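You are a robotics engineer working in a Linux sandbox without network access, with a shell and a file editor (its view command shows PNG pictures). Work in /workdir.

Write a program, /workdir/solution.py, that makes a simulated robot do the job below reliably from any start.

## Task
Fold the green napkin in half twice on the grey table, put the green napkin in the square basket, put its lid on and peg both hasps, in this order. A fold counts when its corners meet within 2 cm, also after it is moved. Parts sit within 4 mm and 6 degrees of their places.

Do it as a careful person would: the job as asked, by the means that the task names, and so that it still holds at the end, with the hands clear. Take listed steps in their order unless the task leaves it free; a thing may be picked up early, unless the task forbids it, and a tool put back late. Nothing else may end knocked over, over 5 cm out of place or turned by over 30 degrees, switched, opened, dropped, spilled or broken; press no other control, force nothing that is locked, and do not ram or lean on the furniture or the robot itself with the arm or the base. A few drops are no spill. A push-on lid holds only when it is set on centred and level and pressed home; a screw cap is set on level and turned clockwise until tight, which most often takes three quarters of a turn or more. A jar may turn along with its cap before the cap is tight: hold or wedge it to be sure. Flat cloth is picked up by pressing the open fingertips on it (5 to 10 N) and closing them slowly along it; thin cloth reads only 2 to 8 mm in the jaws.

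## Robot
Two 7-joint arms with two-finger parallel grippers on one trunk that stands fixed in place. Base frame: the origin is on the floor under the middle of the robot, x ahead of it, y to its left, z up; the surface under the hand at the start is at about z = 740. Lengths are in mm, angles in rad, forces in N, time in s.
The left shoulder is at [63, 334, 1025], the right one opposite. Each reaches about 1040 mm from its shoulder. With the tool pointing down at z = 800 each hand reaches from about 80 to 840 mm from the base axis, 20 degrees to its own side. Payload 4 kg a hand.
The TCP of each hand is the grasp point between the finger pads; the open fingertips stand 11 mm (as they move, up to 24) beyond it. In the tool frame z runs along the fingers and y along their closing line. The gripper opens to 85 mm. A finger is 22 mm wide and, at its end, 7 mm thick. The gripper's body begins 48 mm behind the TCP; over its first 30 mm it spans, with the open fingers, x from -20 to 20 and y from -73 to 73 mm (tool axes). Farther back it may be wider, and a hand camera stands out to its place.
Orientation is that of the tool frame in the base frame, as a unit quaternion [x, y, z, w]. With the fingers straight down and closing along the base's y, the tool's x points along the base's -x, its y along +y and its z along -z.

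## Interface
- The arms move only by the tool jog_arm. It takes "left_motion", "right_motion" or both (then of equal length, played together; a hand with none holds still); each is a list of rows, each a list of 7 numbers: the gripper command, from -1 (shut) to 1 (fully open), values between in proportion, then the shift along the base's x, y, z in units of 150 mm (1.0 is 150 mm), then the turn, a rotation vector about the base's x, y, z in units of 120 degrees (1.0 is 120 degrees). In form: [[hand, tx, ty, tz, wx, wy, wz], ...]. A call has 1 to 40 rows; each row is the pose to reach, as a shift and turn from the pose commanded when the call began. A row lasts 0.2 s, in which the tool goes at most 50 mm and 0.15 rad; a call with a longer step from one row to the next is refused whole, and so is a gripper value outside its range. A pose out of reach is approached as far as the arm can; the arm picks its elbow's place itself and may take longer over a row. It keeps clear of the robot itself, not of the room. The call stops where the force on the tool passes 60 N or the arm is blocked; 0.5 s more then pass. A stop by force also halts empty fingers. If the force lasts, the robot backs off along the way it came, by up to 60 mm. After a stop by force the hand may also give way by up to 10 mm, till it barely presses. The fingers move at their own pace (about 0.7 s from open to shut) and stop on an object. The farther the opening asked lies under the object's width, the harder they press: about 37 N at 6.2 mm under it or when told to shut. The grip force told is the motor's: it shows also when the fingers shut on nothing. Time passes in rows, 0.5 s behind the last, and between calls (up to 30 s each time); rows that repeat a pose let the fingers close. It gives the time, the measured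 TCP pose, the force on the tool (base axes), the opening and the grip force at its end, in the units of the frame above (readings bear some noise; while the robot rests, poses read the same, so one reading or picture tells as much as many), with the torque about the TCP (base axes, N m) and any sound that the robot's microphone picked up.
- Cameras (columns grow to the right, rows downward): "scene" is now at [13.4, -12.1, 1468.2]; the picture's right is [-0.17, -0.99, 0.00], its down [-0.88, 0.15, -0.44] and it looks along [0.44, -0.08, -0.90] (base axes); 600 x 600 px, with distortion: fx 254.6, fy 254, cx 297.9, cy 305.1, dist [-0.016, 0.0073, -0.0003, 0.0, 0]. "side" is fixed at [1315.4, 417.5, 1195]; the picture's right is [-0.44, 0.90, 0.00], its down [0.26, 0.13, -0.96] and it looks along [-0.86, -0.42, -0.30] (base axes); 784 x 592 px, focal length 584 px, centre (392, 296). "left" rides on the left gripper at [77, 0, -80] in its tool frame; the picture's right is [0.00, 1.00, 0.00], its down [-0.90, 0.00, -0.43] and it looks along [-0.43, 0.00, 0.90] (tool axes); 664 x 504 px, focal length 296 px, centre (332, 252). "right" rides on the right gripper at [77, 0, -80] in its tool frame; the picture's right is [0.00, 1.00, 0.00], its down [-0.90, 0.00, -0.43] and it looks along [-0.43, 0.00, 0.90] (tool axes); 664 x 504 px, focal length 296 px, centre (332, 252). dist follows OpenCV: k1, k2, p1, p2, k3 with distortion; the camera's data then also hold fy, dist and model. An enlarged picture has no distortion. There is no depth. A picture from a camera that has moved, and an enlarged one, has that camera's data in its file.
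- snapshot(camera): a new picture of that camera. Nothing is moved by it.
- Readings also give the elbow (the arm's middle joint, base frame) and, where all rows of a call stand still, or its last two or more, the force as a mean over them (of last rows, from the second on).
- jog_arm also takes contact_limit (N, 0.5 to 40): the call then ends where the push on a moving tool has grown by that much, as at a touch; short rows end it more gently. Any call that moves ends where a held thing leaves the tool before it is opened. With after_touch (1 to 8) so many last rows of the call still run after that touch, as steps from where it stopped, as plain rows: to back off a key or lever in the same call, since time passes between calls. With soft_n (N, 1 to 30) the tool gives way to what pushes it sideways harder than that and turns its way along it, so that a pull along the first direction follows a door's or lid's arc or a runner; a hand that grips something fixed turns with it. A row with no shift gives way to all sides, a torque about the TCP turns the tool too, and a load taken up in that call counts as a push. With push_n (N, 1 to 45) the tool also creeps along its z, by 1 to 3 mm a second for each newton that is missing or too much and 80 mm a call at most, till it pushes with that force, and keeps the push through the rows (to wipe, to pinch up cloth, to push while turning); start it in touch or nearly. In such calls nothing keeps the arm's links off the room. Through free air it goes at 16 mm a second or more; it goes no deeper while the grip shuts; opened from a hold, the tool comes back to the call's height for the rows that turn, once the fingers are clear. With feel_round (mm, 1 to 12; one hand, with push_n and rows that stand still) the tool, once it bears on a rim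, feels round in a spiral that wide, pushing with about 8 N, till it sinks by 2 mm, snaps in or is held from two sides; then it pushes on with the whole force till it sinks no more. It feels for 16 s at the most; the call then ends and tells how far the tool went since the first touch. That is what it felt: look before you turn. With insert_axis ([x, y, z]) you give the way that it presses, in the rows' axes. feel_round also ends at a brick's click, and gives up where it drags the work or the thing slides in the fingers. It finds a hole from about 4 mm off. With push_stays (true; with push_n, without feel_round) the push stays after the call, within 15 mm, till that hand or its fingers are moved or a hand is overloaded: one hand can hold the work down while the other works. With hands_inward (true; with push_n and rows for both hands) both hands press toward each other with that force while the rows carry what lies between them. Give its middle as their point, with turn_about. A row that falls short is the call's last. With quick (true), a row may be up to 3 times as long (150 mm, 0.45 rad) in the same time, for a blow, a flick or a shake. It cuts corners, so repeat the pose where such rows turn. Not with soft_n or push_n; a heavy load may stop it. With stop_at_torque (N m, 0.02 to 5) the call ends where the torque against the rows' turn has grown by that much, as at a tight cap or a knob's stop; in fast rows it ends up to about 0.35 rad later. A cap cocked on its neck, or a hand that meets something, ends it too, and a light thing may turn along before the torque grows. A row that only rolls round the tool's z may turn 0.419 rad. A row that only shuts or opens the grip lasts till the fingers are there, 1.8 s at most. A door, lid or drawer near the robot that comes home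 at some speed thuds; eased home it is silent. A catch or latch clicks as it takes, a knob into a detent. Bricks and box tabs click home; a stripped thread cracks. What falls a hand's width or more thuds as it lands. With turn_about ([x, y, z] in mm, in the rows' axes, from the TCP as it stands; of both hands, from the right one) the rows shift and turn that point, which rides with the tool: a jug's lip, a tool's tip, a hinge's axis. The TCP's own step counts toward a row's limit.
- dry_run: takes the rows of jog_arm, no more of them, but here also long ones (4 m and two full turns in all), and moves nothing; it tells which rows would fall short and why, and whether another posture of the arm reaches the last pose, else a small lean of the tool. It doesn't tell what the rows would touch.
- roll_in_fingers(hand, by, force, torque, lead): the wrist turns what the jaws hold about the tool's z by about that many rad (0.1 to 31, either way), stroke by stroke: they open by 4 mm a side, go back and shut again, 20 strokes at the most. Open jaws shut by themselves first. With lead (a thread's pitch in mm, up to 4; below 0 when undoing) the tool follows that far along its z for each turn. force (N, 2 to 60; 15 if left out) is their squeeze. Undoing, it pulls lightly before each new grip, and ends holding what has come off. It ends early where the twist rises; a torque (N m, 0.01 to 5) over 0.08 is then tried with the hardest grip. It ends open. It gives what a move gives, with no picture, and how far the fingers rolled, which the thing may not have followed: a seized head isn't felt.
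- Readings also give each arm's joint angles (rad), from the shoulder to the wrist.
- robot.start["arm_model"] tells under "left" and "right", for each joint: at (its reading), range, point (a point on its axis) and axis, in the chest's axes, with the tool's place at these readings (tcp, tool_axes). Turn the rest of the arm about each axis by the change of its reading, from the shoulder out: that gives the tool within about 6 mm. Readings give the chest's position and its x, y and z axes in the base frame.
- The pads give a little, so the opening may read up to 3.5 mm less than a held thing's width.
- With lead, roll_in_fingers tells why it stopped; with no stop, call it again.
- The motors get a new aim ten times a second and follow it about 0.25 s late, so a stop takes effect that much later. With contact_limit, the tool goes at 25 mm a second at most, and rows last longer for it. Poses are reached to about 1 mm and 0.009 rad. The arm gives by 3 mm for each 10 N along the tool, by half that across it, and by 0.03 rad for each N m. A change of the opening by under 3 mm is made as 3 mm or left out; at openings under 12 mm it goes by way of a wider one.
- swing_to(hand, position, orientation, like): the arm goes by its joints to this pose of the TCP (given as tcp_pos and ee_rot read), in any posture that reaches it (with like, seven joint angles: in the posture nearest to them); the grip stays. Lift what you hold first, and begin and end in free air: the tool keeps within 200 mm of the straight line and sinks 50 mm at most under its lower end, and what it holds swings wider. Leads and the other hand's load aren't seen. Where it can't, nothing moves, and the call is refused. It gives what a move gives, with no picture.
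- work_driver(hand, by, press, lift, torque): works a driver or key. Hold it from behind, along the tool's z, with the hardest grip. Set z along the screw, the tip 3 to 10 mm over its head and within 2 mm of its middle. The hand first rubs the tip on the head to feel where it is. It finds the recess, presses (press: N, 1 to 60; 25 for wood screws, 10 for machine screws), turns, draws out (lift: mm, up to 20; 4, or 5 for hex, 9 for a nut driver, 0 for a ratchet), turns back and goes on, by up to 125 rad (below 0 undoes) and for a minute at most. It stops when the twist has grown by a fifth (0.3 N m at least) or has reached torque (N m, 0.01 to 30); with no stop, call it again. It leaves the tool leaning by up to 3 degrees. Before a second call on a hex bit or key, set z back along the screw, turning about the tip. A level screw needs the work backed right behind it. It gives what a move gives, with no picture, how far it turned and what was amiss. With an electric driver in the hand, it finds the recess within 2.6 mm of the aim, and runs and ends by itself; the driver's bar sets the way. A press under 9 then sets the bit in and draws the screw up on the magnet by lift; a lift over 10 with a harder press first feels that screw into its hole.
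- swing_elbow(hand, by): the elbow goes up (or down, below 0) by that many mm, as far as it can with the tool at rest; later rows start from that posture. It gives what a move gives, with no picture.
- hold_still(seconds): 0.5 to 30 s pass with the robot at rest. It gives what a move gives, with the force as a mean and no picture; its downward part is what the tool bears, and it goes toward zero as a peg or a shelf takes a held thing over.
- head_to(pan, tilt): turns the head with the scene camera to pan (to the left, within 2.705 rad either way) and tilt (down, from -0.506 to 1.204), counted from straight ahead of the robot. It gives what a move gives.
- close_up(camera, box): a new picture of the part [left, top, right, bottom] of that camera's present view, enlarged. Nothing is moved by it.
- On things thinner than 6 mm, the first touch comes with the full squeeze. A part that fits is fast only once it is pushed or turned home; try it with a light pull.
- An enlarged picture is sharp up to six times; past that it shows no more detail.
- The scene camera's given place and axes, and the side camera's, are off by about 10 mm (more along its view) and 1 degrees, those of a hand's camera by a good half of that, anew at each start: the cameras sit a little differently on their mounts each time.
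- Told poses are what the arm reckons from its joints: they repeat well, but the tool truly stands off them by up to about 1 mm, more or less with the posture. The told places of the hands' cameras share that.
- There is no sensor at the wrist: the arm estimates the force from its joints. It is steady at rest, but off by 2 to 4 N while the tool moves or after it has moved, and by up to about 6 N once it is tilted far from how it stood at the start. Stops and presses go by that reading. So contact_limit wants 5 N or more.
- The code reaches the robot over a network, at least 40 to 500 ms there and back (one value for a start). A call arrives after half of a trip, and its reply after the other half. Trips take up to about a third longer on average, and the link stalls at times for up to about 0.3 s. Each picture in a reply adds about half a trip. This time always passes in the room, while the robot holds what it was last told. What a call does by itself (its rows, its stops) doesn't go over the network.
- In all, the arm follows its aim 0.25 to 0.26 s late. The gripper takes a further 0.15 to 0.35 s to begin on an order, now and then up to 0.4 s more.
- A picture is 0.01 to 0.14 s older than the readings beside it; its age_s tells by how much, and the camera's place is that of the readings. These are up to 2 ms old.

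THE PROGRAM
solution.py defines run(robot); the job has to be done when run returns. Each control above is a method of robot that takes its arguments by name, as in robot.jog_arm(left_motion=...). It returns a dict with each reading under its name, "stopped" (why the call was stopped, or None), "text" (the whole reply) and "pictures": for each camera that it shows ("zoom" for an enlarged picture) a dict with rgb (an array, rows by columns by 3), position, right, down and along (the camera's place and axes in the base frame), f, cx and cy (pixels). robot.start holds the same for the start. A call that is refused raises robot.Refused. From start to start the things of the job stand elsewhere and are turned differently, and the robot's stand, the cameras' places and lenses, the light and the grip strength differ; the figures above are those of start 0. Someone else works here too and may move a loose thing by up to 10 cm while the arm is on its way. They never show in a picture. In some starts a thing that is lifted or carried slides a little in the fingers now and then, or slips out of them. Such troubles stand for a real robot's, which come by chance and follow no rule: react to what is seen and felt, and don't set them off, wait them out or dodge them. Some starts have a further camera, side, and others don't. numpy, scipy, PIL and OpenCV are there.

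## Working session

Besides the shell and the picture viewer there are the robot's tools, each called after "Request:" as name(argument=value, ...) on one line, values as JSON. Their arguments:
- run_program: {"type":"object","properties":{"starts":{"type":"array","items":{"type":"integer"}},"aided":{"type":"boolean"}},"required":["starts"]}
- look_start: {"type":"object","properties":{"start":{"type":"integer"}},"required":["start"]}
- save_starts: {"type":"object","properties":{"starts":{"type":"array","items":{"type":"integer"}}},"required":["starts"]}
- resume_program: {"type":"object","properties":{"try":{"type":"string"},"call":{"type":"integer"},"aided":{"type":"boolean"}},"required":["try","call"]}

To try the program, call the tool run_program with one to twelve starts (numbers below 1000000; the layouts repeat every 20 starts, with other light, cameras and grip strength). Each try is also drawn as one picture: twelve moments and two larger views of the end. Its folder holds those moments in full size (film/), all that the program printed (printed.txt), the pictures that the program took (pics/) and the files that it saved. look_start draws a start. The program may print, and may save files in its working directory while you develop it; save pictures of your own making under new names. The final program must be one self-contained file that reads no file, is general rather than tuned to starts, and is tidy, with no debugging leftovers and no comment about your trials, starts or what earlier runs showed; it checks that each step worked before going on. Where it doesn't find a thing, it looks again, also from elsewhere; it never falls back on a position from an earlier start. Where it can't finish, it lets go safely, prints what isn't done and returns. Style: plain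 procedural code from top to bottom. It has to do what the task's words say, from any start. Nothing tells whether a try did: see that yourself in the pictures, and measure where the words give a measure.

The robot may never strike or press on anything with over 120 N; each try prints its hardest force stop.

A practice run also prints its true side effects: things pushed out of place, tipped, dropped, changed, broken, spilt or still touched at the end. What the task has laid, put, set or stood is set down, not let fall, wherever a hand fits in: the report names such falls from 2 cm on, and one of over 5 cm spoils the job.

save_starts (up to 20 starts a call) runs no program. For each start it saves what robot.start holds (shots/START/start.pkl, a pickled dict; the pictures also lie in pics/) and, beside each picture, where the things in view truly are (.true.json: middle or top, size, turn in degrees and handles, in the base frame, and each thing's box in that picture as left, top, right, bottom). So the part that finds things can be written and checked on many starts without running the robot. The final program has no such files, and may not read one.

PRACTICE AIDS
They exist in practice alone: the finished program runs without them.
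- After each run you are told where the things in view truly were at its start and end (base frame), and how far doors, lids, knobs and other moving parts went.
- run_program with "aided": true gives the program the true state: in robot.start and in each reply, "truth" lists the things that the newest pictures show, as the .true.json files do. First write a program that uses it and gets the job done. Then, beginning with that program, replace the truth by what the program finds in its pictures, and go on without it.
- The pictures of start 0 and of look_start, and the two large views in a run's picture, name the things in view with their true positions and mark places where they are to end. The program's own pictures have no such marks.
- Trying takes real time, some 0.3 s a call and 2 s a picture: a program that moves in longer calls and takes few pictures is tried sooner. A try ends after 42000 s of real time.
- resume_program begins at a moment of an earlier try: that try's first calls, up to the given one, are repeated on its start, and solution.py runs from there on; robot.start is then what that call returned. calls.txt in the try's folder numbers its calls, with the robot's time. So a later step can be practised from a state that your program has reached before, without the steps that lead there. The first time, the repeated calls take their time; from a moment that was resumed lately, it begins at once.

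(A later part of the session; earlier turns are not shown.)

View /workdir/v/a.png

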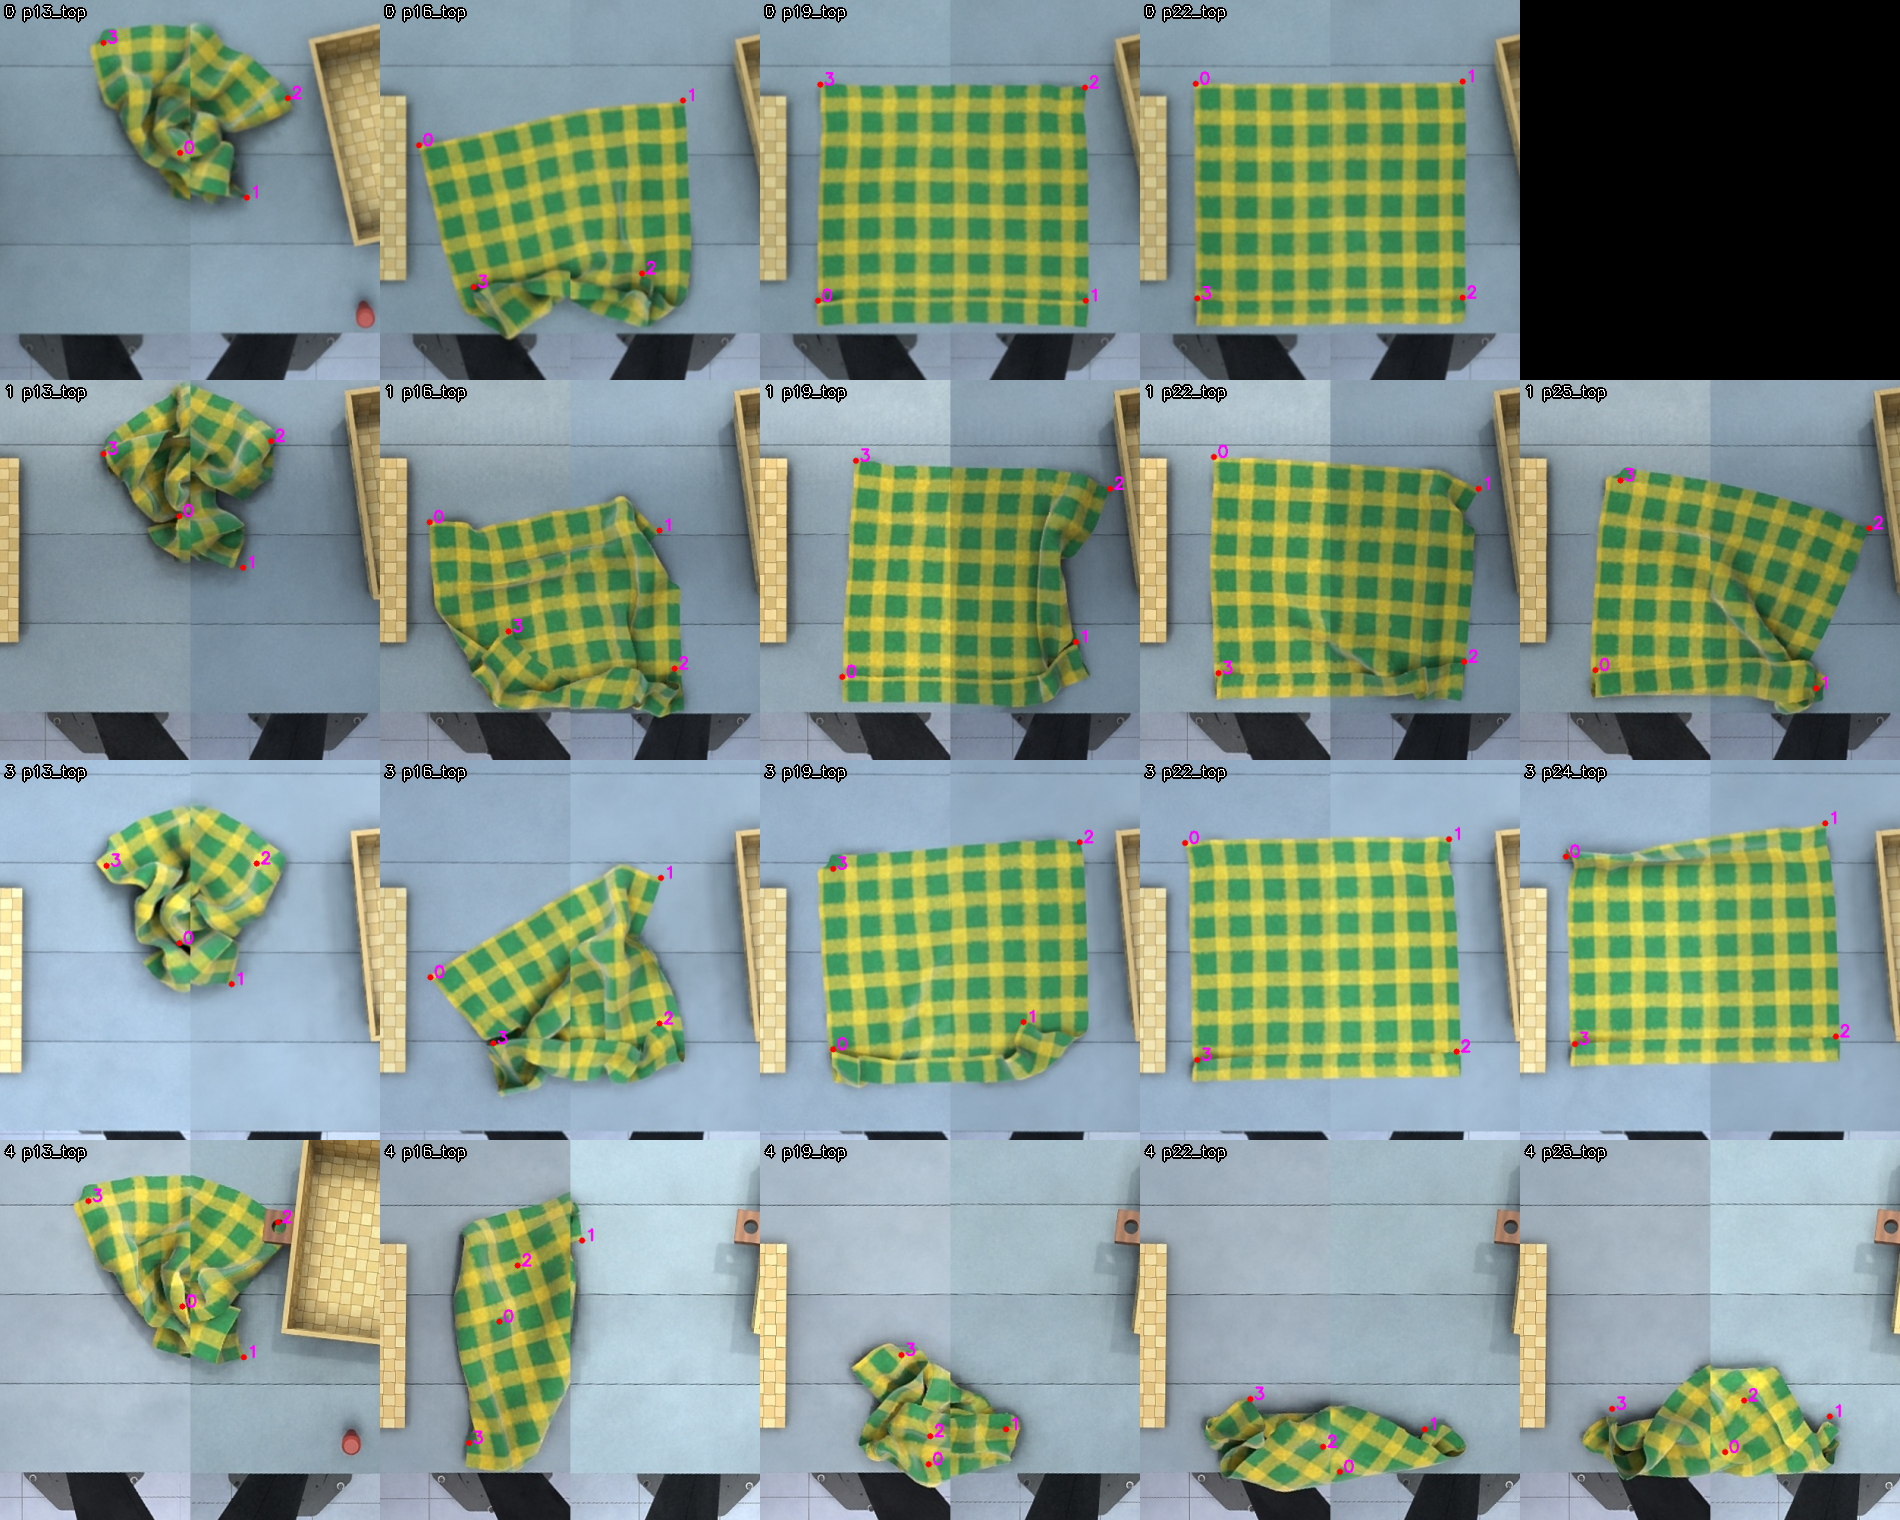

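View /workdir/v/b.png

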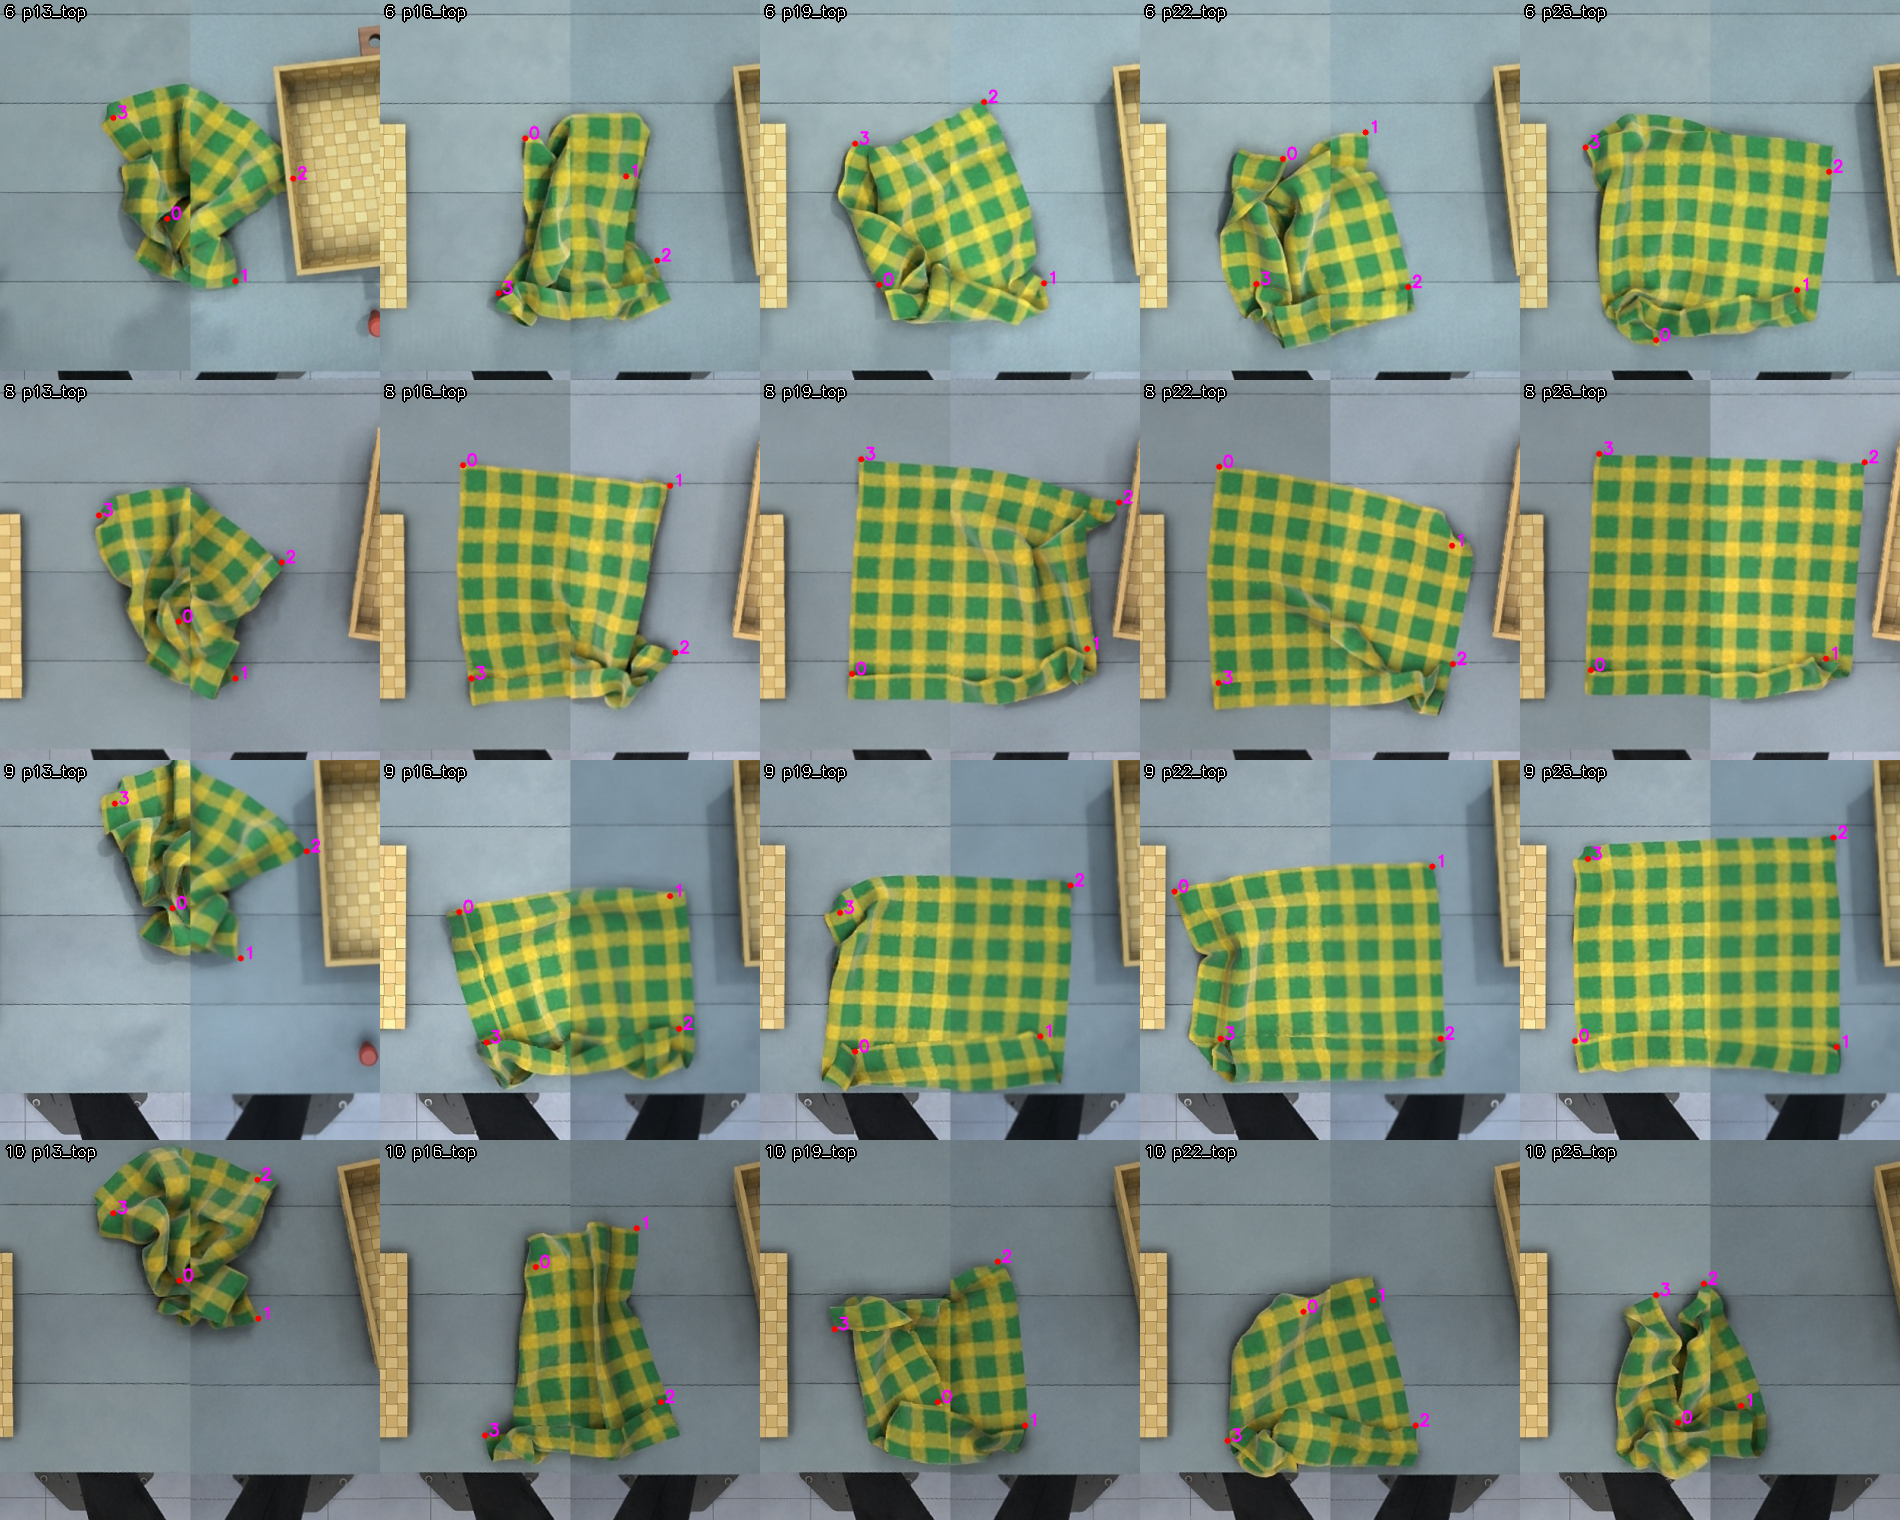

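View /workdir/v/c.png

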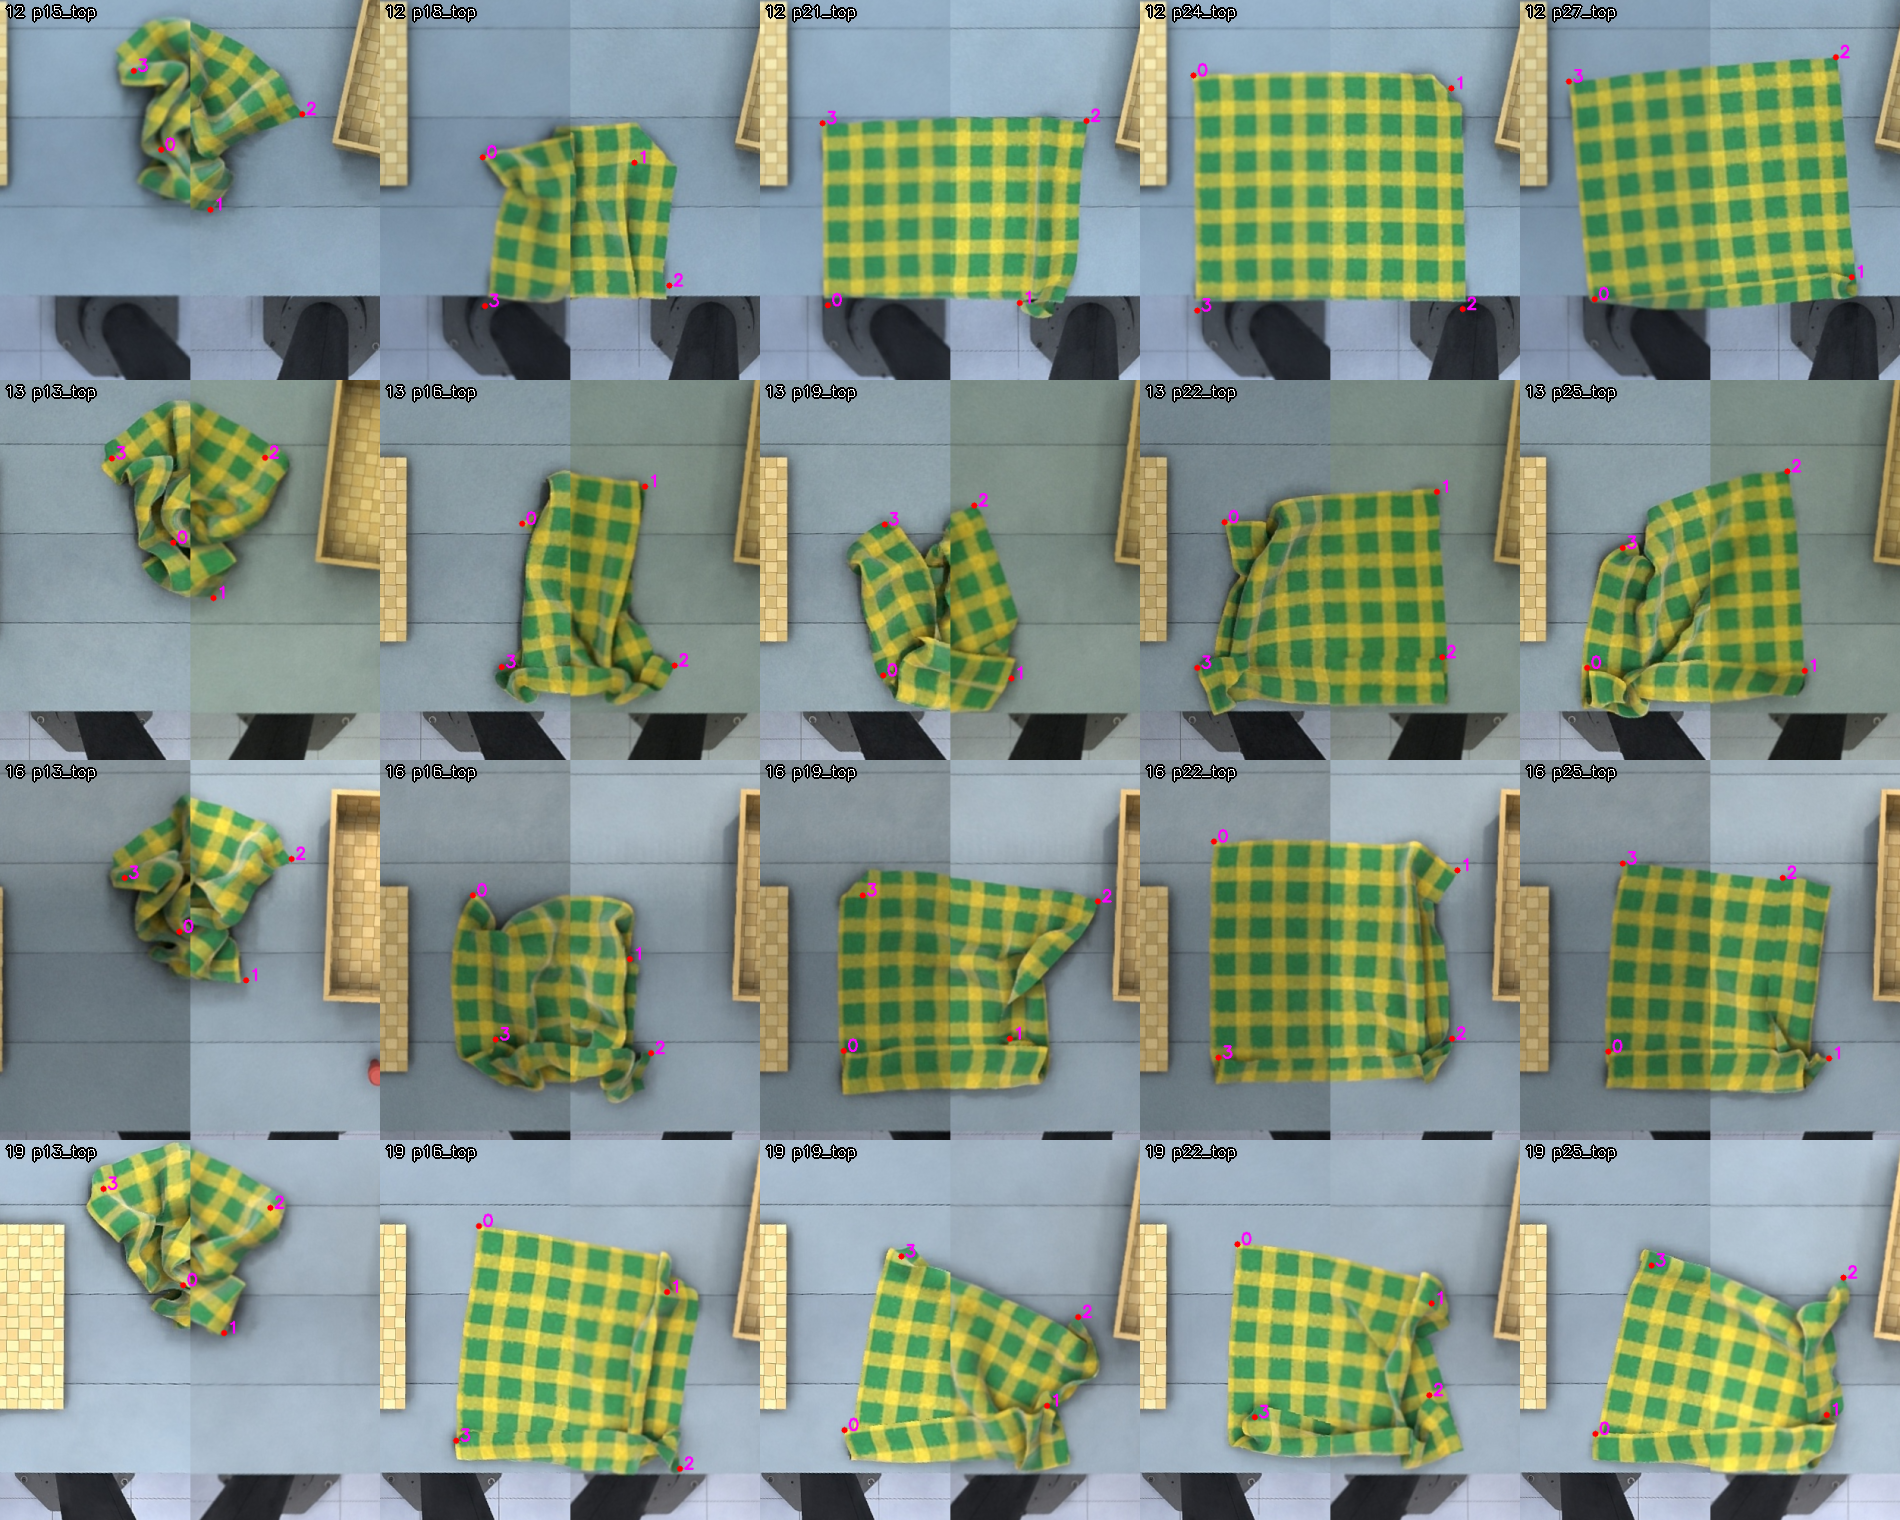

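```bash
cd /workdir; which gcc g++ cc clang tcc; ls src tools v | tr '\n' ' '; echo; cat src/exp2.py | cut -c1-240; echo ------; cat src/exp3.py | cut -c1-240
```

```text
src: cloth.py dbg.py exp1.py exp2.py exp3.py exp4.py exp5.py lib0.py lib1.py  tools: cal.py kin.py ld.py mont.py rect.py sv.py  v: a.png b.png c.png cal006.pkl 
def tilt(a): return Rotation.from_euler('y', -a)
def pinch(robot, spots, w, force, style):
    """spots: hand -> (xy, yaw)"""
    ext = 24.3 - (57.15 - np.sqrt(57.15**2 - (w / 2 - 5)**2))
    move(robot, **{h: [(P(*p, 860), down(y), w), (P(*p, 741 + ext + 3),)] for h, (p, y) in spots.items()}); rep('above')
    ws = {0: [w, w, w, 0, 0], 1: [w, w, w] + list(np.arange(w - 6, 13, -6)) + [0]}[style]
    play(robot, {h: [(where(h), facing(h), x) for x in ws] for h in spots}, push_n=force); rep('PINCH w%d f%d s%d' % (w, force, style))
def near_yaw(y, to=np.pi):
    return to + (y - to + np.pi / 2) % np.pi - np.pi / 2
def survey(robot, c):
    move(robot, left=[(P(c[0] + 40, c[1], 1110), tilt(0.12) * down(np.pi), 85)], right=[(P(480, -300, 1000), down(np.pi), 85)])
    pic = snap(robot, 'left', tag='top')
    return napkin_mask(top_view(pic, c, 300)) - 300 + c[:2]
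def run(robot):
    note(robot.start)
    k = layout_of(robot)
    W = [30, 40, 55][k % 3]; style = k // 3 % 2; along = k // 6 % 2
    log('layout', k, W, style, along)
    c = np.array(tr()['centre']); lid = tr(name='plaited lid')['centre']; bas = tr(name='plaited basket')['centre']
    ym = (lid[1] + bas[1]) / 2 - 5
    xn = tr(name='grey table')['top'][0] - 345
    for h, sg in (('left', 1), ('right', -1)):
        note(robot.swing_to(hand=h, position=[450, sg*300, 1000], orientation=down(np.pi).as_quat().tolist(), like=[0, 0.4*1, 0, 1.5, 0, 1.25, 0]))
    for it in range(2):
        for attempt in range(2):
            out = survey(robot, c)
            oc = np.array(tr()['own_corners']); c = np.array(tr()['centre'])
            pair = {'left': oc[3], 'right': oc[2]} if it == 0 else {'left': oc[0], 'right': oc[1]}
            spots = {}; dirs = {}
            for h in HANDS:
                d = (pair[h] - c)[:2]; d /= np.linalg.norm(d)
                near = out[np.linalg.norm(out - pair[h][:2], axis=1) < 70]
                tip = near[np.argmax(near @ d)] if len(near) and it == 0 else pair[h][:2]
                yaw = np.arctan2(d[1], d[0]) + (np.pi / 2 if along else 0)
                spots[h] = (tip - d * (W / 2 + 10), near_yaw(yaw)); dirs[h] = d
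                log(h, 'tip', tip, 'true', pair[h])
            pinch(robot, spots, W, 8, style)
            for h in HANDS: snap(robot, h, tag='pinched')
            if min(now[h + '_gripper_width'] for h in HANDS) > 0.5: break
            move(robot, **{h: [(where(h) + 100 * UP, None, 40)] for h in HANDS})
            W += 15
        else:
            return
        sep = np.linalg.norm(where('left') - where('right'))
        sg = 1 if it == 0 else -1
        x0 = xn + 90 if it == 0 else xn + 480
        rots = {}
        for h, s in (('left', 1), ('right', -1)):
            want = np.arctan2(s, sg); have = np.arctan2(dirs[h][1], dirs[h][0])
            rots[h] = down(spots[h][1] + (want - have + np.pi) % (2 * np.pi) - np.pi)
        t0 = tilt(0.0 if it == 0 else 0.6)
        mid = (where('left') + where('right')) / 2
        move(robot, **{h: [(where(h) + P(0, 0, 150),), (P(x0, ym + s * sep / 2, 1130), t0 * rots[h])] for h, s in (('left', 1), ('right', -1))}); rep('up')
        snap(robot, 'side', tag='up')
        move(robot, **{h: [(P(x0, ym + s * 210, 1130),)] for h, s in (('left', 1), ('right', -1))}, contact_limit=6); rep('stretch')
        snap(robot, 'scene', tag='taut')
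        sep = np.linalg.norm(where('left') - where('right')) - 8
        path = [(0, 1075, 1), (100, 985, .7), (200, 890, .4), (290, 805, .1), (345, 772, 0)]
        move(robot, speed=200, **{h: [(P(x0 + sg * dx, ym + s * sep / 2, z), tilt((0.0 if it == 0 else 0.6) * f) * rots[h]) for dx, z, f in path] for h, s in (('left', 1), ('right', -1))}); rep('laid')
        snap(robot, 'side', tag='laid')
        move(robot, **{h: [(where(h), None, 40), (where(h) + 80 * UP,)] for h in HANDS}); rep('released')
        c = P(x0 + sg * 190, ym, 740)
    survey(robot, c)
    snap(robot, 'side', tag='end')
    rep('end')
------
def tilt(a): return Rotation.from_euler('y', -a)
def ext(w): return 24.3 - (57.15 - np.sqrt(57.15**2 - (w / 2 - 5)**2))
def at(tip, rot): return np.asarray(tip, float) - 24.3 * rot.apply(UP)
def tip_of(h): return where(h) + 24.3 * facing(h).apply(UP)
def pinch(robot, spots, w, force):
    move(robot, **{h: [(P(*p, 860), down(y), w), (P(*p, 741 + ext(w) + 2),)] for h, (p, y) in spots.items()})
    play(robot, {h: [(where(h), facing(h), x) for x in [w, w, w, 0]] for h in spots}, push_n=force); rep('PINCH w%d f%d' % (w, force))
def near_yaw(y, to=np.pi):
    return to + (y - to + np.pi / 2) % np.pi - np.pi / 2
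def survey(robot, c):
    move(robot, left=[(P(c[0] + 10, c[1], 1130), tilt(0.2) * down(np.pi), 85)], right=[(P(420, -250, 950), down(np.pi * 0.75), 85)])
    pic = snap(robot, 'left', tag='top')
    return napkin_mask(top_view(pic, c, 300)) - 300 + c[:2]
SG = {'left': 1, 'right': -1}
def run(robot):
    note(robot.start)
    k = layout_of(robot)
    v = [0, 1, 3, 4, 6, 8, 9, 10, 11, 13, 15, 7].index(k)
    kind = 'DX'[v % 2]; inset = [-2, 8, 16][v // 2 % 3]; phi = [0, 0.65][v // 6]
    log('layout', k, kind, inset, phi)
    c = np.array(tr()['centre']); lid = tr(name='plaited lid'); bas = tr(name='plaited basket')['centre']
    tab = tr(name='grey table')['top']
    ym = bas[1] + 152 + 50 + 180
    xn = tab[0] - 345 + 30
    for h, sg in SG.items():
        note(robot.swing_to(hand=h, position=[450, sg*300, 1000], orientation=down(np.pi).as_quat().tolist(), like=[0, 0.4*1, 0, 1.5, 0, 1.25, 0]))
    lp = np.array(lid['centre']); turn = (np.radians(90 - lid['yaw']) + np.pi / 2) % np.pi - np.pi / 2
    move(robot, left=[(P(*lp[:2], 880), down(np.pi - turn / 2), 60), (P(*lp[:2], 781),)])
    snap(robot, 'left', tag='knob')
    move(robot, left=[(where('left'), None, 0)]); rep('knob')
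    move(robot, left=[(P(*lp[:2], 810),), (P(tab[0] + 100, tab[1] + 560, 810), down(np.pi + turn / 2)), (P(tab[0] + 100, tab[1] + 560, 782),)]); rep('lid down')
    move(robot, left=[(where('left'), None, 60), (where('left') + 100 * UP,)])
    for it in range(5):
        out = survey(robot, c)
        oc = np.array(tr()['own_corners']); c = np.array(tr()['centre'])
        ids = {'left': 3, 'right': 2} if it % 2 == 0 else {'left': 0, 'right': 1}
        if it:
            ids = {h: int(np.argmax(oc[:, 0] + SG[h] * oc[:, 1])) for h in HANDS}
        spots = {}; W = 45 if it else 55
        for h in HANDS:
            p = oc[ids[h], :2]
            d = p - c[:2]; d /= np.linalg.norm(d)
            if it: d = P(1, SG[h]) / 2 ** .5
            near = out[np.linalg.norm(out - p, axis=1) < 70]
            tip = near[np.argmax(near @ d)] if len(near) else p
            clean = it and np.linalg.norm(tip - p) < 16
            if clean: tip = p
            log(h, 'corner', ids[h], 'tip', tip, 'true', oc[ids[h]], 'CLEAN' if clean else 'tucked')
            if it == 0:
                spots[h] = (tip - d * 35, near_yaw(np.arctan2(d[1], d[0]) + (np.pi / 2 if h == 'left' else 0)))
            elif kind == 'D':
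                spots[h] = (tip - d * (W / 2 + inset + 6), np.pi - SG[h] * np.pi / 4)
            else:
                spots[h] = (tip - P(W / 2 + inset, SG[h] * 15), np.pi - SG[h] * np.pi / 2)
        pinch(robot, spots, W, 8)
        move(robot, **{h: [(where(h) + P(-30, 0, 70),)] for h in HANDS}); rep('lifted')
        for h in HANDS: snap(robot, h, tag='pinched')
        if min(now[h + '_gripper_width'] for h in HANDS) < 0.5:
            move(robot, **{h: [(where(h) + P(30, 0, -50),), (where(h) + P(30, 0, -50), None, 50), (where(h) + 30 * UP, None, 50)] for h in HANDS})
            continue
        sep = np.linalg.norm(where('left') - where('right')) - 5
        x0 = xn + 410
        yaw = {h: spots[h][1] for h in HANDS}
        end = {h: down(yaw[h] - (SG[h] * np.pi / 2 if kind == 'D' and it else 0)) for h in HANDS}
        mid = {h: tilt(0.6) * down(yaw[h] - (SG[h] * np.pi / 4 if kind == 'D' and it else 0)) for h in HANDS}
        move(robot, **{h: [(at(P(x0, ym + SG[h] * sep / 2, 1110), mid[h]), mid[h])] for h in HANDS}); rep('up')
        move(robot, **{h: [(where(h) + P(0, SG[h] * (190 - sep / 2), 0),)] for h in HANDS}, contact_limit=5); rep('stretch')
        snap(robot, 'scene', tag='taut')
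        sep = np.linalg.norm(tip_of('left') - tip_of('right')) - 6
        goals = {}
        for h in HANDS:
            r1 = tilt(phi) * end[h]
            goals[h] = [(at(P(x0, ym + SG[h] * sep / 2, 1060), mid[h]), mid[h]), (at(P(xn + 110, ym + SG[h] * sep / 2, 815), r1), r1), (at(P(xn + 35, ym + SG[h] * sep / 2, 758), r1), r1)]
        move(robot, speed=200, **goals); rep('laid')
        log('TIPS', {ids[h]: tip_of(h).round(0).tolist() for h in HANDS})
        snap(robot, 'left', tag='laid')
        move(robot, **{h: [(where(h), None, 35), (where(h) + P(-40, 0, 60),)] for h in HANDS}); rep('released')
        c = P(xn + 180, ym, 740)
    survey(robot, c)
    rep('end')which: no gcc in (/usr/local/sbin:/usr/local/bin:/usr/sbin:/usr/bin:/sbin:/bin)
which: no g++ in (/usr/local/sbin:/usr/local/bin:/usr/sbin:/usr/bin:/sbin:/bin)
which: no cc in (/usr/local/sbin:/usr/local/bin:/usr/sbin:/usr/bin:/sbin:/bin)
which: no clang in (/usr/local/sbin:/usr/local/bin:/usr/sbin:/usr/bin:/sbin:/bin)
which: no tcc in (/usr/local/sbin:/usr/local/bin:/usr/sbin:/usr/bin:/sbin:/bin)
```

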